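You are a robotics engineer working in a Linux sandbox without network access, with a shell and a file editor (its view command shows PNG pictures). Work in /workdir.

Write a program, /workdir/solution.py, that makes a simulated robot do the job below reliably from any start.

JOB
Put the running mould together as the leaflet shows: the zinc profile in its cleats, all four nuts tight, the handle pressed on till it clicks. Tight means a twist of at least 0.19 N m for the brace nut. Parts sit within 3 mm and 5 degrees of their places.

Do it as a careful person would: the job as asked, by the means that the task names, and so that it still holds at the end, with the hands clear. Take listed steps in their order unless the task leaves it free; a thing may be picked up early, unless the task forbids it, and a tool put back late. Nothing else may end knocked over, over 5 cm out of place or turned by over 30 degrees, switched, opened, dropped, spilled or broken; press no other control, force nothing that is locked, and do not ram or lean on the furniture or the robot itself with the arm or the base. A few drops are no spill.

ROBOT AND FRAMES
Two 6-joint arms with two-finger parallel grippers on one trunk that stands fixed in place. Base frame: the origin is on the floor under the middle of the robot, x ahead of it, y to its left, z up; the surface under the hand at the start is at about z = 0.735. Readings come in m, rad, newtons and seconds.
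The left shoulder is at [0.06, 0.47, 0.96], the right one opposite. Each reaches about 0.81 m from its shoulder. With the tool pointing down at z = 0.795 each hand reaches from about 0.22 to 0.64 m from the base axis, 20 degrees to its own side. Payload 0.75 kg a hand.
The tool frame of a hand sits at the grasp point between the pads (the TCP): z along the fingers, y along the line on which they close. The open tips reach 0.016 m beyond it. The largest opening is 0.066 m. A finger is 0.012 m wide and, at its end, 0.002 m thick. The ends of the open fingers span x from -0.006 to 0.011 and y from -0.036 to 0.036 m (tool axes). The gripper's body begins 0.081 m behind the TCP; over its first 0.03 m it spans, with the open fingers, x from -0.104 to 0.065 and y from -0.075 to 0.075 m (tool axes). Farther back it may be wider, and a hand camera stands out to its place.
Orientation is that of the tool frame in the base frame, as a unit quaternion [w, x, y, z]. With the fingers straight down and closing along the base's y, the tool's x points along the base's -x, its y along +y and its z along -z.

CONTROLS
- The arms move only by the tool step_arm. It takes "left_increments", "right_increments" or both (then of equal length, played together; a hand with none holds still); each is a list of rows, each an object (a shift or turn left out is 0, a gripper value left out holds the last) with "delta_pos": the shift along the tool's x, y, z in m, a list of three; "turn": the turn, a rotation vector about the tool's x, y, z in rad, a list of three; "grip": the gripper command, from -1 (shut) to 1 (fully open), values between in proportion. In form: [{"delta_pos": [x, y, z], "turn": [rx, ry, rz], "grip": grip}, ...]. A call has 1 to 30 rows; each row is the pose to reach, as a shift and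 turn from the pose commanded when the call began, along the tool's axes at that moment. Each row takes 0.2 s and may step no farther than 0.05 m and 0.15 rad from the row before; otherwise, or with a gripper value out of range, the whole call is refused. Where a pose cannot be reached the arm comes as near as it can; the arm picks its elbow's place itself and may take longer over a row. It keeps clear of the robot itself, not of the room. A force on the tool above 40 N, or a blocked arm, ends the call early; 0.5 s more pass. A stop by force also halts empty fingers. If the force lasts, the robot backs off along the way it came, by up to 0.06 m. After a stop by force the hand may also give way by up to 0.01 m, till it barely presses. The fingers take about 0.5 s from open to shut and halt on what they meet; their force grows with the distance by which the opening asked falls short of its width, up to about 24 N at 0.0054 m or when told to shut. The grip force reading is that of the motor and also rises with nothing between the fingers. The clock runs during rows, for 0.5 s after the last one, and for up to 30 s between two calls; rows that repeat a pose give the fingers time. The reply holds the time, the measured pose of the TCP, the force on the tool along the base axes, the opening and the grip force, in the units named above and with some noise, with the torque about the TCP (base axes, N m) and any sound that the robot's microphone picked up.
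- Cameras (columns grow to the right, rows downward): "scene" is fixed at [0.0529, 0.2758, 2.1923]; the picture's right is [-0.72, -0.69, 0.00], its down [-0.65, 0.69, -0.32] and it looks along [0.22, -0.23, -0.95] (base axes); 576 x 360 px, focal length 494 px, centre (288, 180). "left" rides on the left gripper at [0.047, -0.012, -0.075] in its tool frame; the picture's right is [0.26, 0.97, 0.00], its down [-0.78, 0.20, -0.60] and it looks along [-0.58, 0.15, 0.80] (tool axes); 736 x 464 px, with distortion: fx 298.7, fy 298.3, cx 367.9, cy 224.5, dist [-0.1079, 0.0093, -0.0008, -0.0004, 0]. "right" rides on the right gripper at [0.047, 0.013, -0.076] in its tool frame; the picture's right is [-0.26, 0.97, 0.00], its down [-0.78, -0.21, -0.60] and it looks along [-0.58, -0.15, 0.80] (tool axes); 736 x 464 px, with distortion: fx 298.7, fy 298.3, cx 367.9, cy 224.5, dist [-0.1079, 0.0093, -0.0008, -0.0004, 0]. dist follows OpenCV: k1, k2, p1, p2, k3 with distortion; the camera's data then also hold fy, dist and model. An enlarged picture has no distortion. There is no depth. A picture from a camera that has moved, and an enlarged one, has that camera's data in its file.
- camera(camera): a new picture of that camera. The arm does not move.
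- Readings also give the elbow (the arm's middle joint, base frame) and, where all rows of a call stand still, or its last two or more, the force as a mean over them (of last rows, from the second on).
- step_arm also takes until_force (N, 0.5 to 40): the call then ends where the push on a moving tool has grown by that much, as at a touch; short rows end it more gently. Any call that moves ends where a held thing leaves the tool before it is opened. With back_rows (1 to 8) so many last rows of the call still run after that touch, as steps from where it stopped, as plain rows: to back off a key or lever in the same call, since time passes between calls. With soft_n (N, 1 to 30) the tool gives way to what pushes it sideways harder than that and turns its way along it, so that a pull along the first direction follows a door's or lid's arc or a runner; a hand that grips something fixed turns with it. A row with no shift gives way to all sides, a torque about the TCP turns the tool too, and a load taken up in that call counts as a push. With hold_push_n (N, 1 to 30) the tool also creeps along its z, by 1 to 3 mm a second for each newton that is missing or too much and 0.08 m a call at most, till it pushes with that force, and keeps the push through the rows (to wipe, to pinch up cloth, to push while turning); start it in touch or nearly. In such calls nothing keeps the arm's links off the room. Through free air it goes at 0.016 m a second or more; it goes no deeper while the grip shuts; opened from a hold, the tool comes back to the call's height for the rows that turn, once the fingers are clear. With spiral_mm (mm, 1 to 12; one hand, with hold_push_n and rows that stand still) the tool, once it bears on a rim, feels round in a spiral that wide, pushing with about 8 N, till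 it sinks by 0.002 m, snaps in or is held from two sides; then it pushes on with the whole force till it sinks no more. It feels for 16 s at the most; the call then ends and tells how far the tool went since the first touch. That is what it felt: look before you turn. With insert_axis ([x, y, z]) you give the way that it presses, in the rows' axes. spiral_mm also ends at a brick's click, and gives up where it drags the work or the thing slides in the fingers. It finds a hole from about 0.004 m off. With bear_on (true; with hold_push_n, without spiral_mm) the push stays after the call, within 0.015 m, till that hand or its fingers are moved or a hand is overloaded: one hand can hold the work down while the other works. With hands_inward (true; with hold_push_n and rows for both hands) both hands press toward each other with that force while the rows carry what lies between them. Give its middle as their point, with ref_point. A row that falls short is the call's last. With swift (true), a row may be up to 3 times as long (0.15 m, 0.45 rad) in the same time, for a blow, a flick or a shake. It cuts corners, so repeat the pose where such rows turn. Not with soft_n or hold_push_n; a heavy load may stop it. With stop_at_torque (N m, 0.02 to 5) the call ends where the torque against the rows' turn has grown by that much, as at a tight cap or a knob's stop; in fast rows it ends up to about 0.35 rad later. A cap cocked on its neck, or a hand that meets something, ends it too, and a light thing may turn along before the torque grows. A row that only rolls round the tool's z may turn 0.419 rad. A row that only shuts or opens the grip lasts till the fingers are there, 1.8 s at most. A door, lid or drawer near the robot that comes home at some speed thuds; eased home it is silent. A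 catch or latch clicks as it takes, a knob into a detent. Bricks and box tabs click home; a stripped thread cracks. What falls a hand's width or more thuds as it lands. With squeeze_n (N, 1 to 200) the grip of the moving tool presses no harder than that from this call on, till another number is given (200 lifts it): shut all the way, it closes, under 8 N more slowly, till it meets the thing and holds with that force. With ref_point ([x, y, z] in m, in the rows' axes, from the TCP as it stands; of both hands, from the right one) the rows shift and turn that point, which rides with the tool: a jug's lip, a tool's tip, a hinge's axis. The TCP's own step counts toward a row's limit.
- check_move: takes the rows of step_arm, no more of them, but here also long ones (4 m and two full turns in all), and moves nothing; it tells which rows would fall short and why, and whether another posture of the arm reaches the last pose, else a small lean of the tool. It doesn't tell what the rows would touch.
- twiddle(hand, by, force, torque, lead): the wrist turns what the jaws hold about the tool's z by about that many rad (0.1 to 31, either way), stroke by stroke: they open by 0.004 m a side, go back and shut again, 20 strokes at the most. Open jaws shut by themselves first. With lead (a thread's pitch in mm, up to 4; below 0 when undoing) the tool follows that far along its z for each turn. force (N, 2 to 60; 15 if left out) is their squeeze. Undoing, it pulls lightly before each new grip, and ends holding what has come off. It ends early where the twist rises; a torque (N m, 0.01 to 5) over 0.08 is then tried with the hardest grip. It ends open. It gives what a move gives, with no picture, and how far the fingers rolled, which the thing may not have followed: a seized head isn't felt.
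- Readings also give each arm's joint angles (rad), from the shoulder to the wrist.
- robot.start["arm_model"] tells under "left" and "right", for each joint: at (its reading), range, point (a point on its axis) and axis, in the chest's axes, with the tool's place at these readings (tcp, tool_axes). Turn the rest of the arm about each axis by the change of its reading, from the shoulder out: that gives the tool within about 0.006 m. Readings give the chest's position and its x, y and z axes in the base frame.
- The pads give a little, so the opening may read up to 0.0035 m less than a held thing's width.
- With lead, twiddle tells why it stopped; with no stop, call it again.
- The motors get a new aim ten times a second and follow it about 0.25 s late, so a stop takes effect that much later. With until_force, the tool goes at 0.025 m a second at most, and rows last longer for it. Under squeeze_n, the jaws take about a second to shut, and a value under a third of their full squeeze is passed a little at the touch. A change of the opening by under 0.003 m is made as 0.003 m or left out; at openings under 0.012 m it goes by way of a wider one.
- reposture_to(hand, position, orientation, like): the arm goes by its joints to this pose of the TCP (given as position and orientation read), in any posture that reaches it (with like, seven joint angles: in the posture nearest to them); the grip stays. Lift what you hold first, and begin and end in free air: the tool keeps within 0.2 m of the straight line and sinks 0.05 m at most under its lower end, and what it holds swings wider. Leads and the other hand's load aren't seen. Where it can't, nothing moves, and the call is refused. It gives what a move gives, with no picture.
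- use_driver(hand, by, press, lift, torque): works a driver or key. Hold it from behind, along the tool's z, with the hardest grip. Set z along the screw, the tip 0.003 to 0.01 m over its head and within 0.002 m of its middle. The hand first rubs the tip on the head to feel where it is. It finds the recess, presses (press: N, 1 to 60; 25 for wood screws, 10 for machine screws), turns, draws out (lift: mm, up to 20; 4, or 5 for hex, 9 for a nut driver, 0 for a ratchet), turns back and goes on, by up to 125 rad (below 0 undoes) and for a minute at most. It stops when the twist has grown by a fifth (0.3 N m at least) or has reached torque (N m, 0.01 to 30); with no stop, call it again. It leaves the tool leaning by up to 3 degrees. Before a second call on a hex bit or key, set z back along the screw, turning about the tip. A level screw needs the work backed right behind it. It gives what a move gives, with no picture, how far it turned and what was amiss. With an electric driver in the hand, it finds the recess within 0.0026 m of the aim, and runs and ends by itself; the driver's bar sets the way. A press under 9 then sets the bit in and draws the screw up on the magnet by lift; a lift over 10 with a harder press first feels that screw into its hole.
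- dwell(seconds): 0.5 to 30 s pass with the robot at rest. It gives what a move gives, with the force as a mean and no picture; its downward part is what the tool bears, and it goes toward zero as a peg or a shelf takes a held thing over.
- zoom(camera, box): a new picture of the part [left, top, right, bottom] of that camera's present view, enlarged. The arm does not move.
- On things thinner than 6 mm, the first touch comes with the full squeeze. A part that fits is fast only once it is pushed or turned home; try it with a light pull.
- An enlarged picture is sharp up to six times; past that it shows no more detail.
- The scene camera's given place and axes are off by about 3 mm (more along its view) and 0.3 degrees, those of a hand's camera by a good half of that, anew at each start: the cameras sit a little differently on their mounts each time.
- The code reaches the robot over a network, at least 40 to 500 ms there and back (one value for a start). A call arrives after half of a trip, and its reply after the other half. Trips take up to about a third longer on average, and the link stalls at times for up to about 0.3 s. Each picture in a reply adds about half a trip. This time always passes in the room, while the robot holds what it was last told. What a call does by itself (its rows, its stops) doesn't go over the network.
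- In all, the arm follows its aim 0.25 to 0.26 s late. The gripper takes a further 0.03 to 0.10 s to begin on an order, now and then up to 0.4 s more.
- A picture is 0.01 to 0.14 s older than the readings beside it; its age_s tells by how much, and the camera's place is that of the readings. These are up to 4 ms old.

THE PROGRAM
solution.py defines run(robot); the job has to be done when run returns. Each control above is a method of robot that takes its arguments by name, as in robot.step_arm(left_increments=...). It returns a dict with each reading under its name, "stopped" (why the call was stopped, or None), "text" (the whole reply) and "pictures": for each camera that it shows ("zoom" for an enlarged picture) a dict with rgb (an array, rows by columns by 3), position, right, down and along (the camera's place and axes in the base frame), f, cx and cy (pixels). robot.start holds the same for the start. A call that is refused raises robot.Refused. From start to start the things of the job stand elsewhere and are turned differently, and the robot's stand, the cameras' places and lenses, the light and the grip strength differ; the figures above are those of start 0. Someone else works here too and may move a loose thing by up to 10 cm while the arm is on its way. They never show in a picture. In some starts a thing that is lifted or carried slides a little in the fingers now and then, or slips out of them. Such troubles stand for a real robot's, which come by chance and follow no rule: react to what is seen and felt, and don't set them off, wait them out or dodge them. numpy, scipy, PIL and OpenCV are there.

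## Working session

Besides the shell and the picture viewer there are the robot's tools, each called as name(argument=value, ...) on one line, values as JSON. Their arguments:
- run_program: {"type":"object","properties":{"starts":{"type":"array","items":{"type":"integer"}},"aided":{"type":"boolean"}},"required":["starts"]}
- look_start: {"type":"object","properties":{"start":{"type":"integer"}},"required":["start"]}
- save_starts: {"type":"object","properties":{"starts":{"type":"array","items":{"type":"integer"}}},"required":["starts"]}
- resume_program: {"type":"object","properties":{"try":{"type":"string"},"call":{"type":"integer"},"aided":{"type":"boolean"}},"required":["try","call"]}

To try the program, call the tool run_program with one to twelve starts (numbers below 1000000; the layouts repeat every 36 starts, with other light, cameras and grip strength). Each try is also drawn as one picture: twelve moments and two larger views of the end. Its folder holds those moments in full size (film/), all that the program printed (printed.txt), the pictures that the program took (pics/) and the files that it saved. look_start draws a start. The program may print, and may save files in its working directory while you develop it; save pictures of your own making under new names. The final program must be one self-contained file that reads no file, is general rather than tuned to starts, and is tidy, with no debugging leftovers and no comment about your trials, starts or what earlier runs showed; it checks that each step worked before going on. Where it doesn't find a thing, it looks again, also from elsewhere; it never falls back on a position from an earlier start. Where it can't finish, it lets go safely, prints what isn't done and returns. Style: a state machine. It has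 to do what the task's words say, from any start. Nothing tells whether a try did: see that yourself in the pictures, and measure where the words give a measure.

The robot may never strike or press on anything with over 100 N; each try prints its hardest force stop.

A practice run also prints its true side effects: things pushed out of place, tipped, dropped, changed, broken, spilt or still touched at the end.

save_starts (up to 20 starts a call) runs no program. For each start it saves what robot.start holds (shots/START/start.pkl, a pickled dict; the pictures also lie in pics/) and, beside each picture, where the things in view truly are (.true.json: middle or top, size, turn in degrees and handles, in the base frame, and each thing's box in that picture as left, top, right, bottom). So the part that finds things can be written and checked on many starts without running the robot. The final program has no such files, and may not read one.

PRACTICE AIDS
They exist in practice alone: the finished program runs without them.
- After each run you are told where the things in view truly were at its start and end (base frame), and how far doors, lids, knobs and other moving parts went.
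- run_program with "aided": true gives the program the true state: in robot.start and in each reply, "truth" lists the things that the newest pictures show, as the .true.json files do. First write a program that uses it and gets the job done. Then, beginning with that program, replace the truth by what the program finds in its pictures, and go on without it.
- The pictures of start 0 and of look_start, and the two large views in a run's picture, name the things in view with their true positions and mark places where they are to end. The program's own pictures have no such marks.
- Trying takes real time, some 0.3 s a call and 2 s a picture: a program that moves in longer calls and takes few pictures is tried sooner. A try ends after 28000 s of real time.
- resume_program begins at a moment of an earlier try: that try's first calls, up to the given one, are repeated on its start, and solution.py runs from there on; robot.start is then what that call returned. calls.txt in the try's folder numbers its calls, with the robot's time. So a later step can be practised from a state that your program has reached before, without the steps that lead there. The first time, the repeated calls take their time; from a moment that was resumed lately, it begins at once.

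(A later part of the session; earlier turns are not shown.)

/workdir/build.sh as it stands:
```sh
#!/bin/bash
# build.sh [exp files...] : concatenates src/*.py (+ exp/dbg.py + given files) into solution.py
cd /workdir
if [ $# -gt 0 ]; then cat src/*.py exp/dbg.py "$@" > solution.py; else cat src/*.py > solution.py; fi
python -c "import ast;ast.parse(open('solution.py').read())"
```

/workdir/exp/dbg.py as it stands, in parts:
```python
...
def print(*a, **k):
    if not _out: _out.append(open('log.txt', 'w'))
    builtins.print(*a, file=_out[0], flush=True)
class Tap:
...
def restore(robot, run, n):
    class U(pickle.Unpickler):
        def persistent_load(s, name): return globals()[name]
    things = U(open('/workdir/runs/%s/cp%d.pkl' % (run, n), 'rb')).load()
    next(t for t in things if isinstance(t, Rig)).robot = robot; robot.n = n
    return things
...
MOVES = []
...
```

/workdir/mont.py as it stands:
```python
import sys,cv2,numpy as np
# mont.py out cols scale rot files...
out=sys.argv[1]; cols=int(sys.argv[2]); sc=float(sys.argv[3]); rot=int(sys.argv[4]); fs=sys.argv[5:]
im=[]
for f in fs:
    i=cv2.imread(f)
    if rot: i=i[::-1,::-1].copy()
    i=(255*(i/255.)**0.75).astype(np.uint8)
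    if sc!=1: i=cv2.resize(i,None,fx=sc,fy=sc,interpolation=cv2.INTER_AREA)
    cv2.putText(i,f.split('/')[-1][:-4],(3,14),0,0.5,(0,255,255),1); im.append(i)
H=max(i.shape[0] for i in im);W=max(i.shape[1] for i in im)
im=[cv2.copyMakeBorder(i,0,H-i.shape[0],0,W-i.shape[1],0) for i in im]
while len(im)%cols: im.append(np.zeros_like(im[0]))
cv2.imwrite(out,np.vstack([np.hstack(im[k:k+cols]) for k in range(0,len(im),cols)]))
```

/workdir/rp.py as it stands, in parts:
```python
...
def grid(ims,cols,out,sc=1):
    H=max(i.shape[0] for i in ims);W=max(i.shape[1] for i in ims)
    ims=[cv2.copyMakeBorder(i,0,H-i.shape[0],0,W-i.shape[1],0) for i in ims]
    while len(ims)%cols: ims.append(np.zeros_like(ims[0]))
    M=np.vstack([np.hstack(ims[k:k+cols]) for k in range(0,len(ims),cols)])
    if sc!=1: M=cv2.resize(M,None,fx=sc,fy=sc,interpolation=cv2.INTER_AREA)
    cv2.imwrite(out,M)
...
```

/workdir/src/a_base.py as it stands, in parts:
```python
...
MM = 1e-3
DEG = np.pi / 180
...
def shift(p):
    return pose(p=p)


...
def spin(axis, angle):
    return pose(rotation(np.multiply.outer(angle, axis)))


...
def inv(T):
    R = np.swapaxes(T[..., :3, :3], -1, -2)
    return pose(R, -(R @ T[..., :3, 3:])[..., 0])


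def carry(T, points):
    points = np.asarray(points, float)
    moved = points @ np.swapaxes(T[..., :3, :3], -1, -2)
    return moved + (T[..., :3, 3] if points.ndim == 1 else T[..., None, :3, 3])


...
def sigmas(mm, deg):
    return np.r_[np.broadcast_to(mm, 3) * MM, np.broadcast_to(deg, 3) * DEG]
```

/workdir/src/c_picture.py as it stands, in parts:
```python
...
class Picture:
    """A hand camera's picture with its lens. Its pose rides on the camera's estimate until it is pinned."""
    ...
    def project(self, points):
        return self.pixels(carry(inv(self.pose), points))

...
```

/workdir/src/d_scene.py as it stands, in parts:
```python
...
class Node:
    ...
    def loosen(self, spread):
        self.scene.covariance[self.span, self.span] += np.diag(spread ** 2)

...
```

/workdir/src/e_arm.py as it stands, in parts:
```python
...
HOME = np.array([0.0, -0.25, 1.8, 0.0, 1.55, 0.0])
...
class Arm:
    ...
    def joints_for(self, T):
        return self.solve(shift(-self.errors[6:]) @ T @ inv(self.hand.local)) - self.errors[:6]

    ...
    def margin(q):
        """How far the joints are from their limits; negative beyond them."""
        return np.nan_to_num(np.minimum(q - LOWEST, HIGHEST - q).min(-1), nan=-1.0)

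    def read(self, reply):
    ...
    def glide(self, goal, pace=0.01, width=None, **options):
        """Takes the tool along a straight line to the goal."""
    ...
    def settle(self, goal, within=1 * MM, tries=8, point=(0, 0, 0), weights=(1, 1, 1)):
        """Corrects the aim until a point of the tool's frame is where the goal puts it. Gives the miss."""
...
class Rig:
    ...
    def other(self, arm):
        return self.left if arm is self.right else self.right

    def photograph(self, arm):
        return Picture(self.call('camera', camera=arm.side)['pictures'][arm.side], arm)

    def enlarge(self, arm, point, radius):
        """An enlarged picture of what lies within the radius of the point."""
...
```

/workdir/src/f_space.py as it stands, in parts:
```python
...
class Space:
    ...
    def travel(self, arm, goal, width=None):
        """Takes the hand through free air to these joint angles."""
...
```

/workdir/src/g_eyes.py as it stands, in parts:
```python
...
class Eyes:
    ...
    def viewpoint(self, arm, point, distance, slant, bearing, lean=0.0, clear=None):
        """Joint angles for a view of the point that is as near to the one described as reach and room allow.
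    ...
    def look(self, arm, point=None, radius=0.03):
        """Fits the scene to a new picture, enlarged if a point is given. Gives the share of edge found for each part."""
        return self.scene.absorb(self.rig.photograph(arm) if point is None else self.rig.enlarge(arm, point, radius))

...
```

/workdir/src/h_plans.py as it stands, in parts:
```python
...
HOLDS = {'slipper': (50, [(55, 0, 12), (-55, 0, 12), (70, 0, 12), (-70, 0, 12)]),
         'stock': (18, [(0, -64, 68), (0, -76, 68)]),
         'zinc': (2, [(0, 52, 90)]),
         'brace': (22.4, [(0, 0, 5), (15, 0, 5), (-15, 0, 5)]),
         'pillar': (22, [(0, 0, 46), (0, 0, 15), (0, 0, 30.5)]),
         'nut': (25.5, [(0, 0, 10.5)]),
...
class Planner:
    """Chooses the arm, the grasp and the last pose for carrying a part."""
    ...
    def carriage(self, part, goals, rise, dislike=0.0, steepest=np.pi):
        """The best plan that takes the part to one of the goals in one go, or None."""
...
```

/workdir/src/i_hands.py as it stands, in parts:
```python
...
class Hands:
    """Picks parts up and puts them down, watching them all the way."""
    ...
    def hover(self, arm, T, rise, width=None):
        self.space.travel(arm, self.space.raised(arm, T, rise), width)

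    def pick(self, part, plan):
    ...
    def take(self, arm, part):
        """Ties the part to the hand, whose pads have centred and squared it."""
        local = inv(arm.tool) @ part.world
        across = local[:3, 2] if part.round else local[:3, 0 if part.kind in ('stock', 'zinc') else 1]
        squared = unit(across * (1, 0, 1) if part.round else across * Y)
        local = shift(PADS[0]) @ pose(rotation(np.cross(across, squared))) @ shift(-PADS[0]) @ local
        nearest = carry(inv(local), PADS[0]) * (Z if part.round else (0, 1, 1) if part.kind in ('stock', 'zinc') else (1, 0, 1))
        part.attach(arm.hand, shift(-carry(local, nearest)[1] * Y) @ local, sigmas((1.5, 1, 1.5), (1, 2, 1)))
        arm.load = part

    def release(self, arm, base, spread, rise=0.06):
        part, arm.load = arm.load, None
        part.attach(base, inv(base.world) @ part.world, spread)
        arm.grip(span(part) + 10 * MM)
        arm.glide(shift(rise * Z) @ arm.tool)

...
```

```bash
cd /workdir && cat runs/014_start0/log.txt | cut -c1-170
```

```text
===== stock
0.41015478130640104 right 0.0
   pic 1 r f298 0.2s board:0.95 stock:0.81 zinc:0.91 handle:1.00
   pic 2 r f298 0.1s board:0.93 stock:0.85 zinc:0.86 handle:0.95
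   pick miss [-0.37 -0.38 -2.36  0.07  0.57  0.48]
   settled 0.9409315588294985
   pick miss [-0.82 -1.19 -2.09 -0.    0.03  0.29]
   settled 1.0129213452949744
   width 17.7 force 24.6
   pic 3 r f298 0.2s board:1.00 stock:0.89 zinc:0.84 handle:1.00
   in hand [-0.78 -0.13  0.21  0.05 -0.33 -0.34] vs plan [-1.7  -0.13 -0.37  0.05 -0.42 -0.34]
   pic 4 l f298 0.3s board:0.98 slipper:0.91 leaflet:0.91 stock:0.79 longbra:0.94 shortbr:0.97 pillar2:1.00
   pic 5 r f298 0.2s board:0.94 stock:0.67 slipper:0.88 leaflet:0.84 nut3:0.89
   pic 6 l f922 0.1s board:1.00 slipper:0.92 stock:0.73 shortbr:1.00
   hover own [-1.06 -1.1  47.18] both [-1.11 -1.1  47.1 ] turn [-0.87  0.14 -0.19] force [ -6.4 -10.   -2.7]
   pic 7 r f298 0.2s board:0.99 stock:0.72 slipper:0.87 leaflet:0.89 nut3:0.92
   pic 8 l f924 0.1s board:1.00 slipper:0.94 stock:0.63 shortbr:1.00
   near own [ 0.48  0.14 25.6 ] both [-0.29  0.01 24.89] turn [0.05 0.43 0.1 ] force [ 8.4 14.5 -1.8]
   settled 0.4407041836702051 129
   pic 9 r f298 0.2s board:0.95 stock:0.77 slipper:0.89 leaflet:0.90 nut3:0.89
   pic 10 l f931 0.1s board:0.93 slipper:0.70 stock:0.63 shortbr:1.00
   enter own [-0.23 -0.45 18.17] both [-0.13 -0.35 18.28] turn [-0.49 -0.4  -0.04] force [ 4.   6.8 -2.7]
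   pic 11 r f298 0.2s board:0.97 slipper:0.55 stock:0.67 leaflet:0.95 nut3:0.97
   pic 12 l f927 0.2s board:0.73 slipper:0.98 leaflet:0.71 stock:0.23 shortbr:1.00
   down own [ 3.41 -2.65  6.58] both [ 3.23 -2.77  6.52] turn [1.22 0.09 0.72] force [-1.6 -0.8 15.3]
   pic 13 r f298 0.3s board:0.98 slipper:0.63 stock:0.63 leaflet:0.95 nut3:0.88
   pic 14 l f918 0.2s board:0.71 slipper:0.98 stock:0.23 shortbr:0.98 pillar2:1.00
   down own [ 3.55 -3.23  6.54] both [ 3.41 -3.31  6.49] turn [ 0.75 -0.63  0.8 ] force [-1.3 -7.2 11.2]
   pic 15 r f298 0.3s board:0.98 slipper:0.73 stock:0.62 leaflet:0.97 nut3:0.88
   pic 16 l f918 0.2s board:0.71 slipper:0.68 stock:0.23 shortbr:1.00 pillar2:1.00
   down own [ 1.22 -3.54  6.81] both [ 1.66 -3.18  6.86] turn [ 0.85 -0.14  0.58] force [ -7.7 -17.1   9.5]
   pic 17 r f298 0.3s board:0.97 slipper:0.65 stock:0.07 leaflet:0.88 handle:0.89 nut3:0.89
   pic 18 l f908 0.4s board:0.94 slipper:0.76 leaflet:0.56 stock:0.15 shortbr:0.96 pillar2:1.00
   free own [ 1.6  -3.21  6.86] both [ 1.64 -3.19  6.86] turn [ 0.81 -0.15  0.58] force [ -7.4 -14.1  -2. ]
CHECKPOINT stock 147
===== zinc
1.00610647455296 right 14.999999999999995
   pic 19 r f298 0.2s board:0.99 leaflet:1.00 zinc:0.85 handle:0.90 nut1:0.79
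   pic 20 r f298 0.2s board:0.96 leaflet:1.00 zinc:0.79 handle:0.84
   pick miss [-1.29 -0.25 -1.67 -0.08  0.41  0.11]
   settled 0.6694430777713621
   pick miss [-2.11  0.02 -2.86 -0.18  0.4  -0.29]
   settled 0.9386578011672246
   width 1.2 force 23.6
   pic 21 r f298 0.3s board:0.88 leaflet:1.00 zinc:0.61
   in hand [-2.29  1.86 -0.4   0.77 -4.09  2.75] vs plan [-2.11  1.86 -0.49  0.77 -4.12  2.75]
   pic 22 l f298 0.4s board:0.98 slipper:0.68 leaflet:1.00 stock:0.13 longbra:0.99 shortbr:1.00 zinc:0.23 pillar1:0.99 handle:0.77 nut1:0.91
   pic 23 r f298 0.3s board:0.81 leaflet:0.84 zinc:0.12 slipper:0.73 stock:0.23 longbra:0.90 shortbr:0.62 pillar1:0.97 nut1:0.06
   pic 24 l f707 0.3s board:0.59 slipper:1.00 leaflet:0.89 stock:0.08 zinc:0.18 handle:0.92 nut1:0.94
   hover own [  0.99   1.85 112.85] both [  0.88   1.85 112.9 ] turn [ 0.51 -0.26  0.24] force [4.8 7.2 1.3]
   pic 25 r f298 0.3s board:0.83 leaflet:0.91 slipper:0.74 stock:0.23 zinc:0.23 nut1:0.02
   pic 26 l f712 0.4s board:0.72 slipper:1.00 leaflet:0.91 stock:0.04 zinc:0.13 handle:0.88 nut1:0.88
   near own [-0.31  0.37 79.84] both [-0.37  0.36 79.91] turn [ 0.12 -0.06  0.5 ] force [-0.6  0.2  1.1]
   settled 0.5000024565057088 169
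   pic 27 r f298 0.3s board:0.84 slipper:0.71 leaflet:0.93 stock:0.23 zinc:0.23 nut1:0.00
   pic 28 l f709 0.6s board:0.65 slipper:1.00 leaflet:0.92 stock:0.05 zinc:0.23 handle:0.86 nut1:0.88
   enter own [ 1.13 -0.78 69.6 ] both [ 1.08 -0.78 69.63] turn [-0.17 -0.23  0.12] force [1.9 1.9 1.8]
   pic 29 r f298 0.4s board:0.96 slipper:0.65 stock:0.18 leaflet:0.98 zinc:0.66 nut1:0.01
   pic 30 l f709 0.5s board:0.63 slipper:1.00 leaflet:0.94 stock:0.10 zinc:0.23 handle:0.86 nut1:0.83
   down own [ 4.86 10.48 21.35] both [ 4.84 10.47 21.39] turn [ 3.95 -4.19  1.36] force [ 3.9  4.  23.1]
   pic 31 r f298 0.3s board:0.89 slipper:0.75 stock:0.17 leaflet:1.00 zinc:0.58 nut1:0.01
   pic 32 l f709 0.5s board:0.58 slipper:1.00 leaflet:0.90 stock:0.11 zinc:0.12 handle:0.84 nut1:0.92
   down own [ 2.79  9.64 21.09] both [ 2.77  9.63 21.13] turn [ 2.36 -1.01 -0.38] force [ -6.9 -10.3  15.4]
   pic 33 r f298 0.2s board:0.89 slipper:0.76 stock:0.20 leaflet:1.00 zinc:0.74 nut1:0.00
   pic 34 l f709 0.7s board:0.63 slipper:1.00 leaflet:0.84 stock:0.12 zinc:0.14 handle:0.88 nut1:0.93
   down own [ 3.42  9.12 19.97] both [ 3.39  9.12 19.99] turn [ 2.11 -0.6   0.65] force [-0.3 -0.1 20.7]
   pic 35 r f298 0.2s board:0.92 slipper:0.69 leaflet:1.00 stock:0.22 zinc:0.23
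   pic 36 l f705 0.6s board:0.84 slipper:1.00 leaflet:0.84 stock:0.15 zinc:0.19 handle:0.88 nut1:0.92
   free own [ 3.39  9.12 19.99] both [ 3.4   9.13 19.99] turn [ 2.11 -0.61  0.67] force [ 0.5 -0.4 -4.5]
CHECKPOINT zinc 187
```

View /workdir/runs/014_start0/film.png

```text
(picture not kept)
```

```bash
cd /workdir/runs/014_start0 && python ../../mont.py ../../pics/m.png 2 1 0 o008.jpg o010.jpg o012.jpg o016.jpg o009.jpg o021.jpg
```

```text
(no output)
```

View /workdir/pics/m.png

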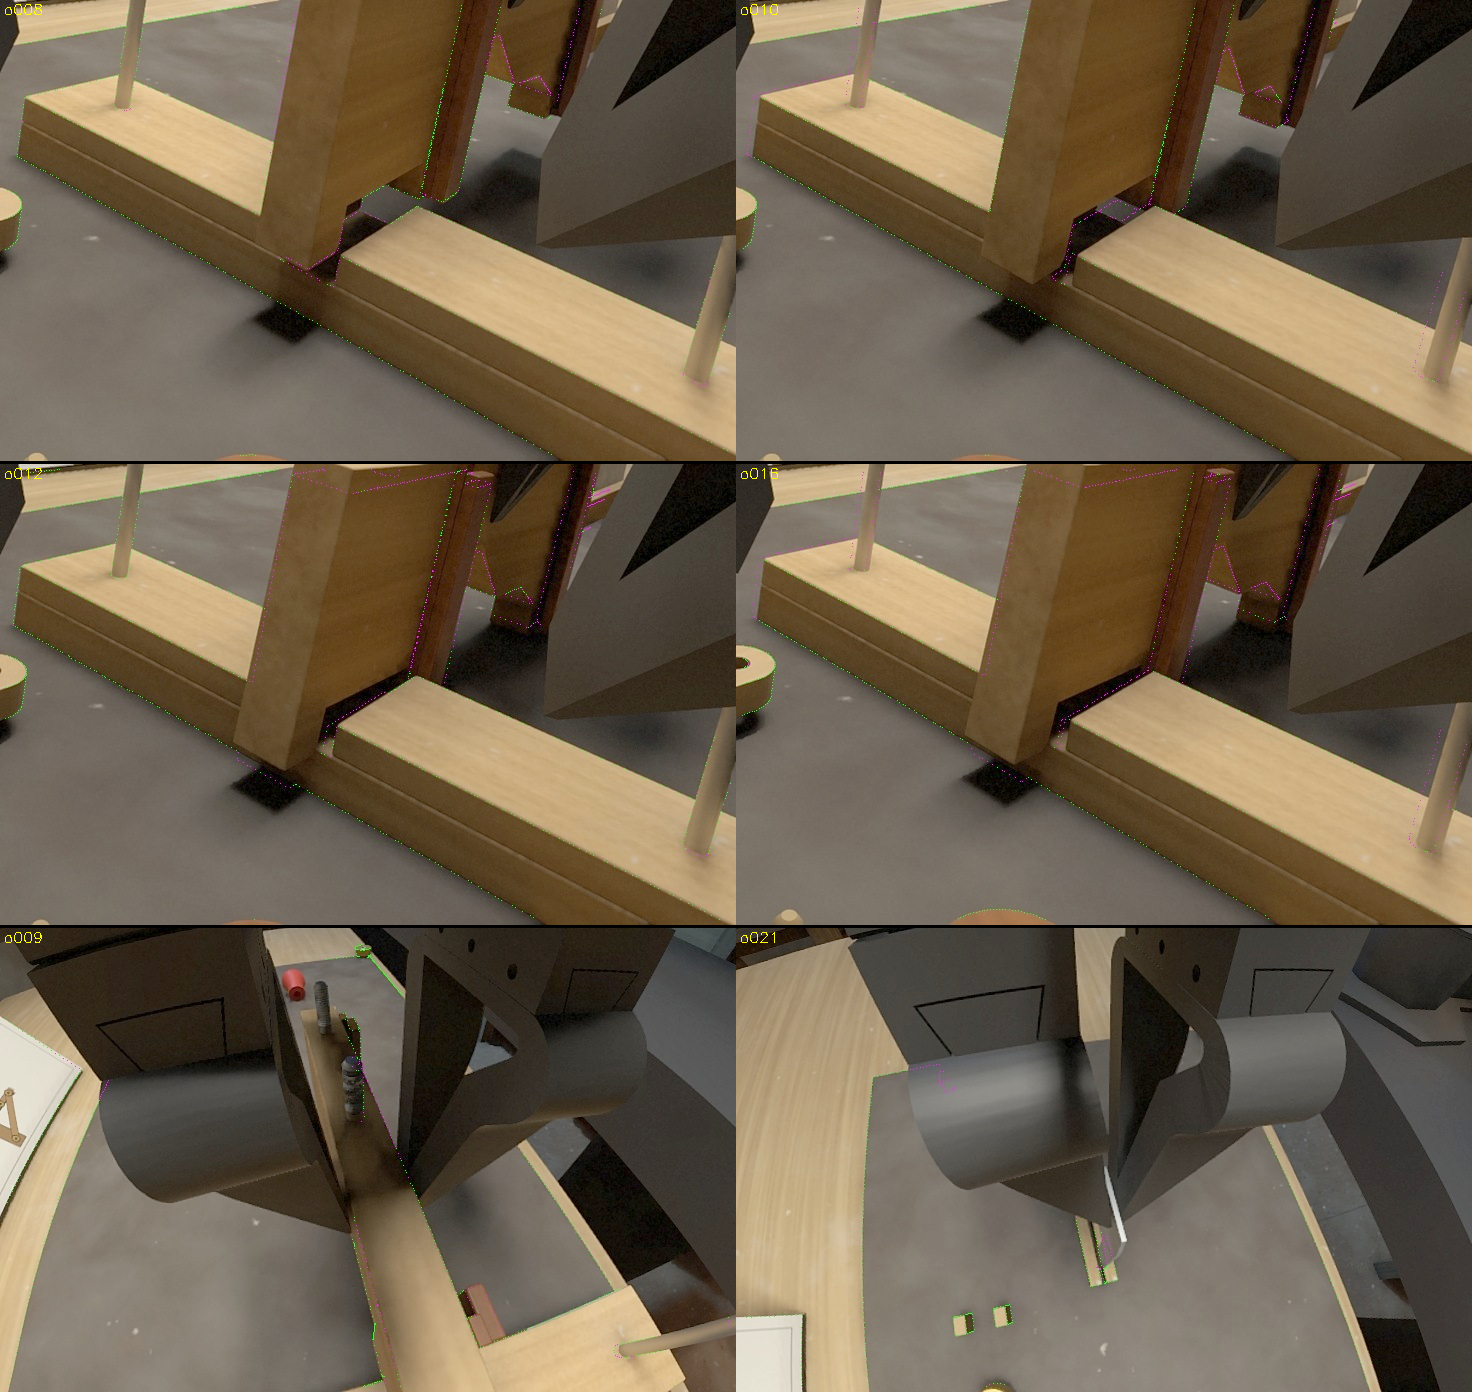

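```bash
cd /workdir && cat > mv.py <<'E'
import pickle,sys,numpy as np
np.set_printoptions(precision=1,suppress=True,linewidth=200,floatmode='fixed')
M=pickle.load(open(f'runs/{sys.argv[1]}/moves.pkl','rb'))
f=lambda v:' '.join('%6.1f'%x for x in v)
for m in M[int(sys.argv[2]):int(sys.argv[3])]:
    a=m['aims']
    print('%3d %s %-6s r%2d q2 %.2f q3 %.2f|dq %s|lag %s'%(m['n'],m['side'][0],str(m['load'])[:6],len(a),m['q'][1],m['q'][2],f(np.clip((m['q']-m['q0'])*1e3,-999,999)),f((m['q']-a[-1])*1e3)))
E
python mv.py 013_start0 33 99; python mv.py 014_start0 0 32
```

```text
 69 r None   r 3 q2 -0.25 q3 1.80|dq    0.7    2.3   -2.3    5.9    4.0    2.7|lag   -2.8    6.6    9.9   -2.0   -0.5   -4.3
 70 l None   r10 q2 -0.22 q3 2.46|dq  954.3 -176.1  -16.8 -917.5  287.6  999.0|lag    1.0   27.6   10.3   -2.8   -4.3    5.2
 73 l None   r11 q2 -0.26 q3 2.71|dq -611.7  -41.7  250.8  936.7 -218.2 -999.0|lag    5.1   17.3   -1.6  -11.4    4.7   10.5
 76 l None   r17 q2 -0.26 q3 1.81|dq -188.8    4.0 -907.9 -810.0  986.8  999.0|lag    4.7   -2.3   14.4    1.8   -4.5    1.1
 77 r None   r 9 q2 -0.56 q3 2.67|dq -227.7 -310.3  871.2  -55.4 -562.7 -679.8|lag   -2.9    2.1   -2.2    1.2   15.8   -6.3
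 80 r None   r11 q2 -0.62 q3 2.72|dq  170.3  -64.2   42.1   47.6   32.2  999.0|lag    9.5   14.2   -2.2   -3.3   -3.3    9.8
 83 r None   r 9 q2 -0.25 q3 1.81|dq   52.5  368.9 -905.7    7.9  526.4 -524.3|lag   -6.0   -0.1   19.0   -1.9   -9.2    4.5
 84 l None   r 7 q2 -0.24 q3 2.50|dq  409.8   12.7  697.6 -178.4 -744.3  884.3|lag  -10.8   -4.0   -5.1    6.1    9.2  -13.7
 87 l None   r14 q2 -0.14 q3 2.62|dq -848.1  100.0  126.8  911.8  -76.2 -999.0|lag    2.4   -3.1   -1.9   -8.5   -0.8    7.3
 90 l None   r15 q2 -0.27 q3 1.81|dq  440.8 -131.1 -815.5 -731.4  818.0  999.0|lag   -2.5   24.4   16.4    3.9   -3.1   -4.0
 91 r None   r 2 q2 -0.25 q3 1.80|dq    1.1    0.0   -1.1   -6.1    5.1    1.1|lag   -3.6    3.2   10.1    2.1   -1.7   -9.1
 92 l None   r27 q2 0.80 q3 1.11|dq  971.7  999.0 -694.1   67.8 -216.8 -999.0|lag   -1.4    4.0   15.2   -4.0    2.5    8.2
 94 l None   r 6 q2 0.85 q3 1.14|dq    0.5   47.0   26.8    4.7  -78.3  -14.0|lag   -0.3    1.8    7.3   -0.2   -2.4    1.3
 96 l None   r 1 q2 0.85 q3 1.14|dq   -1.7    7.1   -4.2   -0.3    4.4    0.4|lag    4.4    8.7    6.6   -0.5    2.0    1.7
 97 l None   r 2 q2 0.85 q3 1.13|dq   -0.7   -0.1   -1.2   -0.1    1.4   -0.6|lag    3.7   48.6    5.4   -0.6    3.4    1.1
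 98 l None   r 1 q2 0.85 q3 1.13|dq    0.0    0.0   -3.0   -0.1    2.9    0.2|lag    3.7   49.2    2.4   -0.7    6.3    1.3
 99 l None   r 6 q2 0.89 q3 1.14|dq   -1.1   38.2    6.8   -1.1  -48.8   -1.8|lag    1.8    6.7   -1.1   -1.1    6.2    6.2
100 l None   r 1 q2 0.89 q3 1.14|dq    2.9    2.0    5.8   -1.4   -9.1   -1.1|lag   -1.7    4.3    4.7   -2.5   -2.9    5.1
101 l None   r 3 q2 0.90 q3 1.14|dq    0.9    1.2   -0.1   -1.1    0.5    1.4|lag   -0.8    5.5    4.6   -3.6   -2.4    6.5
102 l slippe r 8 q2 0.84 q3 1.14|dq   -0.2  -60.7   -2.5   -8.0   75.4   12.9|lag   -1.0   54.4   19.8   -0.7  -10.4   -2.5
104 l slippe r 6 q2 0.58 q3 1.65|dq  -24.8 -252.2  508.3   15.1 -263.8  -57.3|lag    7.7   52.8    0.1   -7.7    1.5   13.6
106 l slippe r 7 q2 0.64 q3 1.66|dq   -5.4   57.7    6.7   11.8  -57.6  -18.4|lag    0.4   -3.2    4.3    0.8    9.7    2.1
107 l None   r 3 q2 0.65 q3 1.66|dq    0.6    9.1   -0.0   -0.9   -7.6    0.6|lag    1.0    5.9    4.3   -0.1    2.1    2.7
108 l None   r 9 q2 0.52 q3 1.64|dq   -0.3 -128.4  -16.3  -15.2  140.6   25.6|lag    0.7   41.2   13.1    0.2   -6.3   -1.4
110 l None   r26 q2 -0.27 q3 1.80|dq -948.5 -791.4  160.2  -73.0  456.7  999.0|lag   -1.0   28.2   -0.8    2.1   -3.5   -4.9
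111 r None   r14 q2 0.38 q3 1.66|dq  241.1  625.8 -138.8  -23.5 -482.3  999.0|lag   -4.1   -0.6   17.6    0.6    0.1   -4.3
113 r None   r 6 q2 0.43 q3 1.70|dq    5.1   51.5   36.9   -2.5  -95.4   11.3|lag   -0.2   -1.1    5.2   -2.4   -2.3    7.3
115 r None   r 1 q2 0.44 q3 1.70|dq    0.9    6.9   -0.3   -0.5    6.7  -10.2|lag    0.6    5.2    4.9   -2.8    4.5    8.6
116 r None   r 1 q2 0.44 q3 1.69|dq    0.1    2.6   -5.2    1.3    0.8   -7.8|lag    0.7    5.7    8.6   -1.5    5.3    0.8
117 r None   r 4 q2 0.48 q3 1.71|dq   -1.0   42.8   15.7    3.2  -60.9   12.5|lag    5.7    7.7   -5.9   -4.0    9.9    1.3
118 r None   r 1 q2 0.48 q3 1.71|dq   -0.9    2.2    5.4    1.1   -9.5   -1.4|lag    4.8    3.4   -0.4   -2.9    0.5   -0.1
119 r None   r 3 q2 0.49 q3 1.71|dq   -0.3    1.0    0.2    1.0    1.5   -0.9|lag    4.5    4.4   -0.3   -1.9    2.0   -1.0
120 r stock  r 8 q2 0.41 q3 1.68|dq   -1.3  -73.1  -26.9    2.3  102.7    2.8|lag    2.9   43.4   18.5    0.4   -9.4    1.7
122 r stock  r22 q2 0.97 q3 0.63|dq  819.6  559.9 -999.0  -11.4  502.5  822.2|lag   -1.7   14.6    5.1    1.6    3.3   -2.1
123 l None   r23 q2 -0.14 q3 2.68|dq  378.4  136.3  871.2  999.0 -999.0 -999.0|lag    6.6   -1.7   -0.4   -1.0   -5.8   10.1
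127 r stock  r 5 q2 0.98 q3 0.69|dq   -4.7    2.6   69.6    5.2  -82.4  -11.5|lag    3.2   55.6  -16.1   -4.3   17.5    2.9
130 r stock  r 3 q2 0.98 q3 0.72|dq    0.8   -3.0   29.6   -7.1  -34.9    2.5|lag   -4.8   42.2    3.8    3.9    1.6   -9.1
133 r stock  r 6 q2 0.98 q3 0.76|dq   -8.3    4.2   37.8    9.4  -53.5  -11.4|lag    0.8   -8.3   -4.5   -5.0   16.4    2.9
136 r stock  r 3 q2 1.00 q3 0.72|dq    9.2   18.4  -35.5  -17.5   25.0   25.9|lag   -7.8  -17.7   25.9   -0.9  -10.0   -9.1
139 r stock  r 3 q2 1.03 q3 0.67|dq    1.1   27.8  -55.2    3.1   37.2   15.1|lag   -9.5  -11.8   11.4   -3.9    1.2  -12.2
142 r None   r 3 q2 1.05 q3 0.67|dq    6.8   17.3    4.3    4.3   -8.1    6.6|lag   -2.8    5.4   15.7    0.4   -6.9   -5.6
143 r None   r13 q2 1.02 q3 0.55|dq    1.3  -27.8 -125.1    1.1  167.4   -6.6|lag   -1.2    3.8   30.6    1.5  -11.9    2.1
146 l None   r24 q2 -0.28 q3 1.81|dq -379.2 -136.6 -871.3 -999.0  999.0  999.0|lag   -1.0   22.4   19.0    0.2   -8.7   -7.0
147 r None   r24 q2 -0.27 q3 1.80|dq -999.0 -999.0  999.0   28.5  -36.3 -999.0|lag    5.2   27.5   -0.8   -4.0    3.9    6.3
148 r None   r16 q2 0.15 q3 1.93|dq  364.7  423.1  125.9  272.0 -577.1  999.0|lag   -2.3   -0.3    2.1   -6.7    4.0    0.6
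150 r None   r 5 q2 0.22 q3 1.97|dq    0.4   66.5   41.0   24.6 -105.2  -37.2|lag   -2.2    3.8   -0.3   -3.9   -0.8    6.5
152 r None   r 1 q2 0.22 q3 1.97|dq    1.2    2.2    2.8    1.8   -2.1   -2.2|lag   -1.0    4.1   -1.1   -2.2   -2.9    4.3
153 r None   r 5 q2 0.27 q3 1.99|dq   -3.7   48.2   19.3   21.1  -64.3  -40.1|lag    1.8    4.2   -4.5   -1.5    5.9   -3.1
154 r None   r 1 q2 0.28 q3 1.99|dq    1.1    3.8    5.0   -0.9   -5.5    1.5|lag   -3.3    2.8    0.5   -2.4    0.5   -1.6
155 r None   r 3 q2 0.28 q3 1.99|dq    0.2    1.3   -0.8    1.0    2.0    1.1|lag   -3.1    4.1   -0.3   -1.3    2.5   -0.5
156 r zinc   r 7 q2 0.19 q3 1.95|dq    0.5  -87.4  -39.5  -29.5  120.7   45.7|lag   -2.4   37.6   14.4    7.1   -1.8  -11.7
158 r zinc   r25 q2 0.66 q3 0.91|dq  674.5  471.8 -999.0 -140.4  316.5  783.1|lag   -4.4   38.4    1.1    0.9    3.9   -2.7
159 l None   r20 q2 -0.16 q3 2.37|dq  633.5  125.6  565.9  968.8 -999.0 -999.0|lag   -3.2   -5.8    1.5   -9.1    4.3   13.6
163 r zinc   r 7 q2 0.67 q3 1.00|dq    1.9    8.6   93.2    4.1  -91.8  -17.8|lag   -1.3    2.4   11.3   -2.8   -2.9   -0.4
166 r zinc   r 2 q2 0.67 q3 1.00|dq   -1.2    2.2   -0.7   -0.4    7.2   18.0|lag    5.0   52.3   10.6   -3.2    4.3    1.2
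167 r zinc   r 1 q2 0.67 q3 0.99|dq   -1.1   -3.2  -11.4   -1.3    2.2    0.6|lag    5.0   49.1    5.3   -4.5    6.5    1.8
168 r zinc   r 2 q2 0.67 q3 0.99|dq   -3.0    8.5   -2.8    3.5   -3.9   -1.8|lag    2.0    8.5    2.5   -0.9    2.6   -0.0
```

```bash
cd /workdir/runs/014_start0 && python ../../mont.py ../../pics/m.png 2 1 0 o022.jpg o024.jpg o026.jpg o004.jpg
```

```text
(no output)
```

View /workdir/pics/m.png

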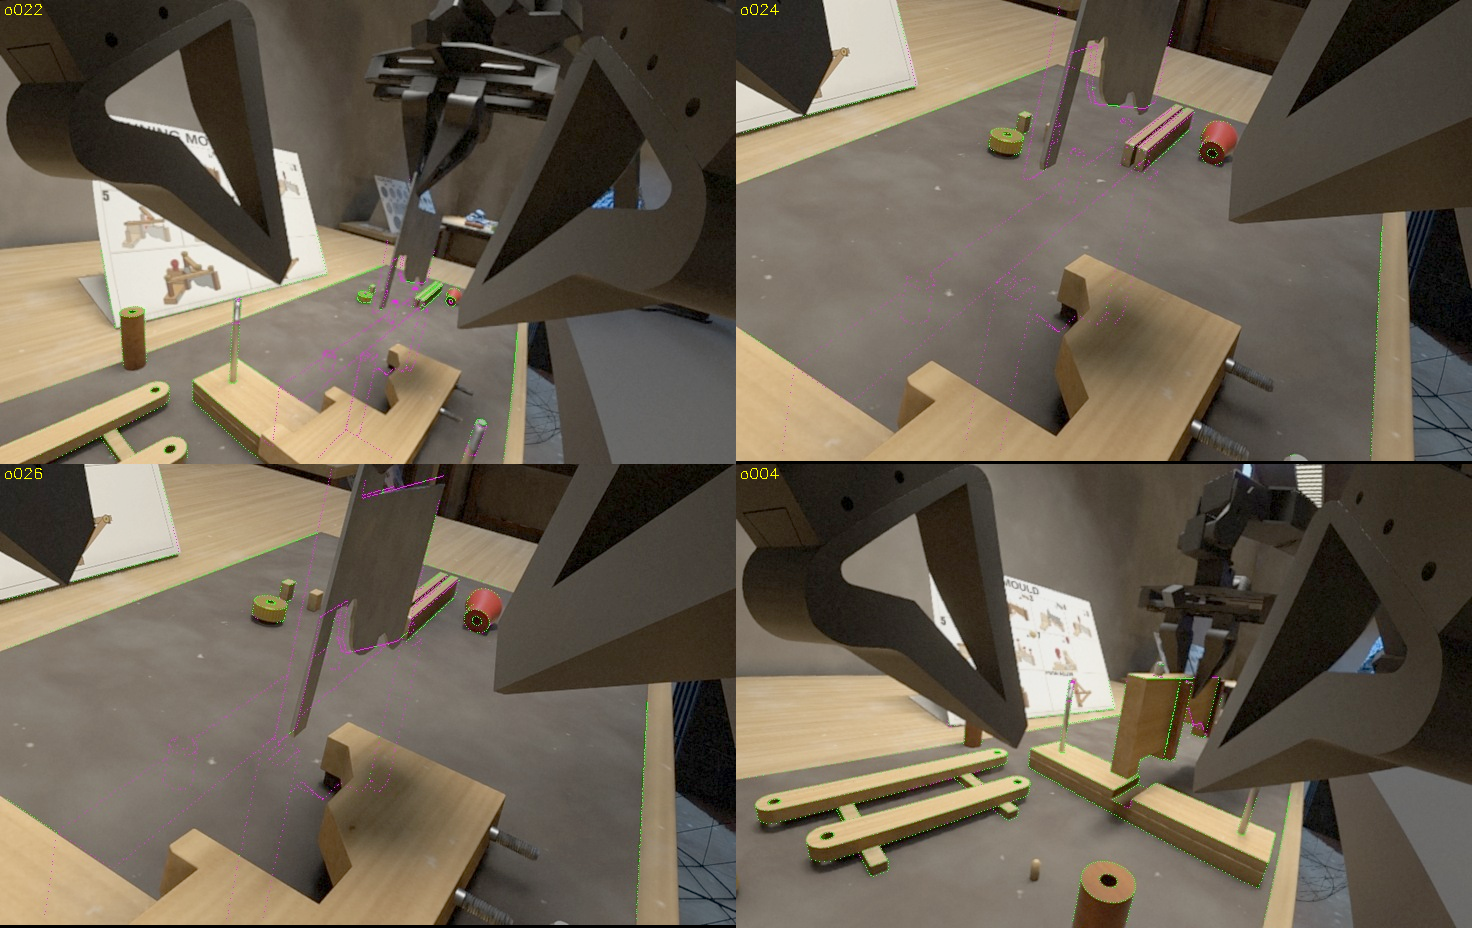

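```bash
cd /workdir && cat > exp/e4.py <<'E'
RECORD = False
def run(robot):
    robot = Tap(robot)
    scene, rig, space, eyes = restore(robot, '013_start0', 110)
    P = {p.name: p for p in scene.parts}
    planner, hands = Planner(rig, scene, space), Hands(rig, scene, space, eyes)
    HOLDS['zinc'] = (2, [(0, 0, 70)])
    OUT = []
    def keep(pic, part):
        OUT.append(dict(name=part.name, rgb=pic.rgb, size=pic.size, focal=pic.focal, centre=pic.centre, lens=pic.lens, cam=inv(part.world) @ pic.pose, tool=inv(part.world) @ pic.arm.tool, width=pic.arm.width, side=pic.arm.side))
    for part in (P['zinc'], P['stock']):
        home = part.world
        plan = planner.carriage(part, home[None], .03); arm = plan.arm; other = rig.other(arm)
        hands.pick(part, plan); keep(rig.photograph(arm), part)
        for yaw, slant in ((80, 85), (110, 70), (-100, 80), (60, 40)):
            c = np.array([.36, -.08, .93])
            T = shift(c) @ spin(Z, (yaw + 30) * DEG) @ shift(-part.middle)
            q = arm.joints_for(T @ inv(part.local))
            if arm.margin(q) < 0: print('skip', yaw); continue
            space.travel(arm, q)
            space.travel(other, eyes.viewpoint(other, c, .27, slant * DEG, 0))
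            part.loosen(sigmas(1, 1))
            eyes.look(other); eyes.look(other, c, .075)
            keep(rig.enlarge(other, c, .075), part)
            for y in ((-64, 0, 64) if part.kind == 'zinc' else (-165, -100, -33)):
                for z in (10, 80):
                    keep(rig.enlarge(other, carry(part.world, np.array([0, y, z]) * MM), .03), part)
            space.travel(other, HOME)
        hands.hover(arm, home @ inv(part.local), .04)
        eyes.look(arm)
        arm.glide(shift(.02 * Z) @ home @ inv(part.local)); arm.settle(shift(.02 * Z) @ home @ inv(part.local), .5 * MM)
        arm.glide(home @ inv(part.local))
        hands.release(arm, eyes.board, sigmas(2, 2))
        pickle.dump(OUT, open('out.pkl', 'wb'))
    pickle.dump(MOVES, open('moves.pkl', 'wb'))
E
sed -i 's/sigmas((1.5, 1, 1.5), (1, 2, 1))/sigmas((1, 0.6, 1), (0.4, 1.5, 0.4))/' src/i_hands.py
./build.sh exp/e4.py
```

```text
(no output)
```

resume_program(try="013_start0", call=110, aided=true)

```text
start 0: the program ran to its end; ended at 438 s after 124 calls; force stops 0; side effects: none; picture: runs/015_start0/film.png
truly, at the start (base frame, m): stock middle [0.486, -0.36, 0.797], turned -90.0 degrees; zinc profile middle [0.406, -0.335, 0.795], turned -90.0 degrees; pillar middle [0.566, 0.154, 0.774], turned 8.0 degrees; long brace middle [0.495, 0.26, 0.757], turned -89.0 degrees; pillar middle [0.286, 0.266, 0.774], turned -19.0 degrees; short brace middle [0.435, 0.26, 0.757], turned -92.0 degrees; brace nut middle [0.335, 0.403, 0.752], turned 45.0 degrees; brace nut middle [0.435, 0.391, 0.752], turned -119.0 degrees; brace nut middle [0.491, -0.201, 0.752], turned -119.0 degrees; brace nut middle [0.231, -0.48, 0.752], turned 125.0 degrees; red handle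 middle [0.358, -0.35, 0.758], turned 2.0 degrees; slipper middle [0.395, 0.03, 0.797], turned -90.0 degrees; running mould work board middle [0.4, -0.04, 0.749], turned -90.0 degrees; leaflet middle [0.742, -0.078, 0.868], turned -93.0 degrees
truly, at the end (base frame, m): stock middle [0.486, -0.36, 0.797], turned -90.0 degrees; zinc profile middle [0.406, -0.338, 0.795], turned -90.0 degrees; pillar middle [0.566, 0.154, 0.774], turned 8.0 degrees; long brace middle [0.495, 0.26, 0.757], turned -89.0 degrees; pillar middle [0.286, 0.266, 0.774], turned -19.0 degrees; short brace middle [0.435, 0.26, 0.757], turned -92.0 degrees; brace nut middle [0.335, 0.403, 0.752], turned 45.0 degrees; brace nut middle [0.435, 0.391, 0.752], turned -119.0 degrees; brace nut middle [0.491, -0.201, 0.752], turned -119.0 degrees; brace nut middle [0.231, -0.48, 0.752], turned 125.0 degrees; red handle middle [0.358, -0.35, 0.758], turned 2.0 degrees; running mould work board middle [0.4, -0.04, 0.749], turned -90.0 degrees; leaflet middle [0.742, -0.078, 0.868], turned -93.0 degrees
```

```bash
cd /workdir && cut -c1-150 runs/015_start0/log.txt; cat > rect.py <<'E'
exec(open('rp.py').read())
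O=pickle.load(open('runs/015_start0/out.pkl','rb'))
class A: world=np.eye(4)
def pic_of(d):
    p=Picture.__new__(Picture); p.__dict__.update({k:d[k] for k in('rgb','size','focal','centre','lens')}); p.anchor=A; p.mount=d['cam']; p.blurred={}; return p
def rect(d,x,ys,zs,s=8):
    p=pic_of(d); y=np.arange(ys[0],ys[1],1/s); z=np.arange(zs[1],zs[0],-1/s); Yy,Zz=np.meshgrid(y,z)
    uv=p.project(np.stack([0*Yy+x,Yy,Zz],-1).reshape(-1,3)*MM).reshape(len(z),len(y),2).astype(np.float32)
    im=(255*(cv2.remap(p.rgb,uv,None,cv2.INTER_CUBIC)[:,:,::-1]/255.)**.75).astype(np.uint8).copy()
    for v in range(int(np.ceil(ys[0]/10))*10,ys[1],10):
        for w in range(int(np.ceil(zs[0]/10))*10,zs[1],10): cv2.circle(im,(int((v-ys[0])*s),int((zs[1]-w)*s)),1,(255,255,0),-1)
        cv2.putText(im,str(v),(int((v-ys[0])*s)-10,12),0,.4,(0,255,255))
    for w in range(int(np.ceil(zs[0]/10))*10,zs[1],10): cv2.putText(im,str(w),(0,int((zs[1]-w)*s)+4),0,.4,(0,255,255))
    return im
E
python - <<'E'
exec(open('rect.py').read())
for i,d in enumerate(O):
    if d['focal'][0]<1200: print(i,d['name'],d['focal'][0],d['cam'][:3,3]/MM)
zi=[d for d in O if d['name']=='zinc' and 400<d['focal'][0]<1200]; st=[d for d in O if d['name']=='stock' and 400<d['focal'][0]<1200]
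grid([rect(zi[0],np.sign(zi[0]['cam'][0,3]),(-80,80),(-10,110),8),rect(st[0],9*np.sign(st[0]['cam'][0,3]),(-190,50),(-10,110),6)],1,'pics/m.png')
E
```

```text
   pic 1 r f298 0.2s board:0.98 stock:0.76 leaflet:0.70 zinc:0.51 slipper:0.66 longbra:0.90 shortbr:0.95 handle:0.99 pillar1:0.73 nut2:0.79
   pic 2 r f298 0.2s board:0.82 stock:0.69 zinc:0.23 leaflet:0.66 slipper:0.77 longbra:0.82 handle:0.97 shortbr:0.85 pillar1:1.00 nut2:0.92
   pick miss [-1.7  -1.16 -2.66 -0.28  0.31  0.22]
   settled 0.9869620032484634
   pick miss [-0.37 -0.45 -2.33  0.01  0.08 -0.03]
   settled 0.5725008099087419
   width 1.2 force 23.8
   pic 3 r f298 0.1s board:0.90 zinc:0.82 stock:0.73 leaflet:0.68 handle:0.99
   in hand [-0.27  0.77  1.08 -0.9  -1.17 -0.26] vs plan [-0.75  0.77 -0.13 -0.9  -1.41 -0.25]
   pic 4 l f298 0.2s board:0.98 slipper:0.80 leaflet:0.86 zinc:0.59 stock:0.83 handle:0.88 nut1:0.87 nut3:0.85
   pic 5 l f768 0.1s board:0.90 zinc:0.48 stock:0.72 handle:1.00
skip 110
   pic 6 l f298 0.1s board:0.98 leaflet:0.90 zinc:0.75 stock:0.85 handle:0.76 nut1:0.88 nut3:0.83
   pic 7 l f768 0.1s board:0.89 zinc:0.64 stock:0.82 handle:0.93 nut1:0.74 nut3:0.89
   pic 8 l f298 0.2s board:0.99 leaflet:1.00 slipper:0.76 zinc:0.59 longbra:0.92 pillar1:0.99
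   pic 9 l f931 0.1s board:0.98 leaflet:1.00 zinc:0.23
   pic 10 r f298 0.3s board:0.92 stock:0.75 zinc:0.92 leaflet:0.66 handle:1.00
   pic 11 r f298 0.5s board:0.99 stock:0.85 leaflet:0.75 zinc:0.98 slipper:0.71 longbra:0.94 shortbr:0.88 handle:0.85 pillar1:0.76 nut1:1.00 nut2:0.84
   pic 12 r f298 0.2s board:1.00 stock:0.82 leaflet:0.83 zinc:0.98 slipper:0.74 longbra:1.00 shortbr:0.80 handle:1.00 nut1:1.00 pillar1:1.00
   pick miss [-0.41 -0.7  -2.43  0.1   0.03  0.07]
   settled 1.181943149193807
   pick miss [ 0.27 -1.02 -1.54 -0.01  0.04  0.07]
   settled 0.8747691751583987
   width 17.7 force 24.2
   pic 13 r f298 0.3s board:0.99 stock:0.79 leaflet:0.47 zinc:0.92 handle:0.98 pillar1:0.92
   in hand [-0.01 -0.23 -0.58 -0.09 -0.12  0.09] vs plan [ 0.68 -0.23  0.91 -0.09  0.14  0.09]
   pic 14 l f298 0.2s board:0.95 slipper:0.76 leaflet:0.84 stock:0.91 zinc:0.71 handle:0.78 nut1:0.88 nut3:0.78
   pic 15 l f769 0.1s board:0.87 stock:0.69 zinc:0.82 handle:1.00
skip 110
   pic 16 l f298 0.2s board:0.96 leaflet:0.92 stock:0.81 zinc:0.81 handle:0.87 nut1:0.92
   pic 17 l f772 0.1s board:0.88 stock:0.67 zinc:0.79 handle:0.93 nut1:0.71
   pic 18 l f298 0.1s board:1.00 leaflet:1.00 stock:0.86 slipper:0.82 longbra:0.89 pillar1:0.99
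   pic 19 l f940 0.1s board:1.00 leaflet:1.00 stock:0.71 zinc:0.23
   pic 20 r f298 0.2s board:0.97 stock:0.77 leaflet:0.23 zinc:0.92 handle:1.00 pillar1:0.90
0 zinc 298.7 [-15.6  -45.4  158.15]
1 zinc 773.8 [266.2  -33.16  77.4 ]
8 zinc 773.3 [-265.79   22.52  105.29]
15 zinc 939.3 [194.92  97.23 290.24]
22 stock 298.7 [ -14.03 -111.95  156.14]
23 stock 770.2 [ 263.93 -102.1    73.79]
30 stock 768.1 [-268.88  -39.97  103.59]
37 stock 941.6 [174.82  29.09 310.89]
```

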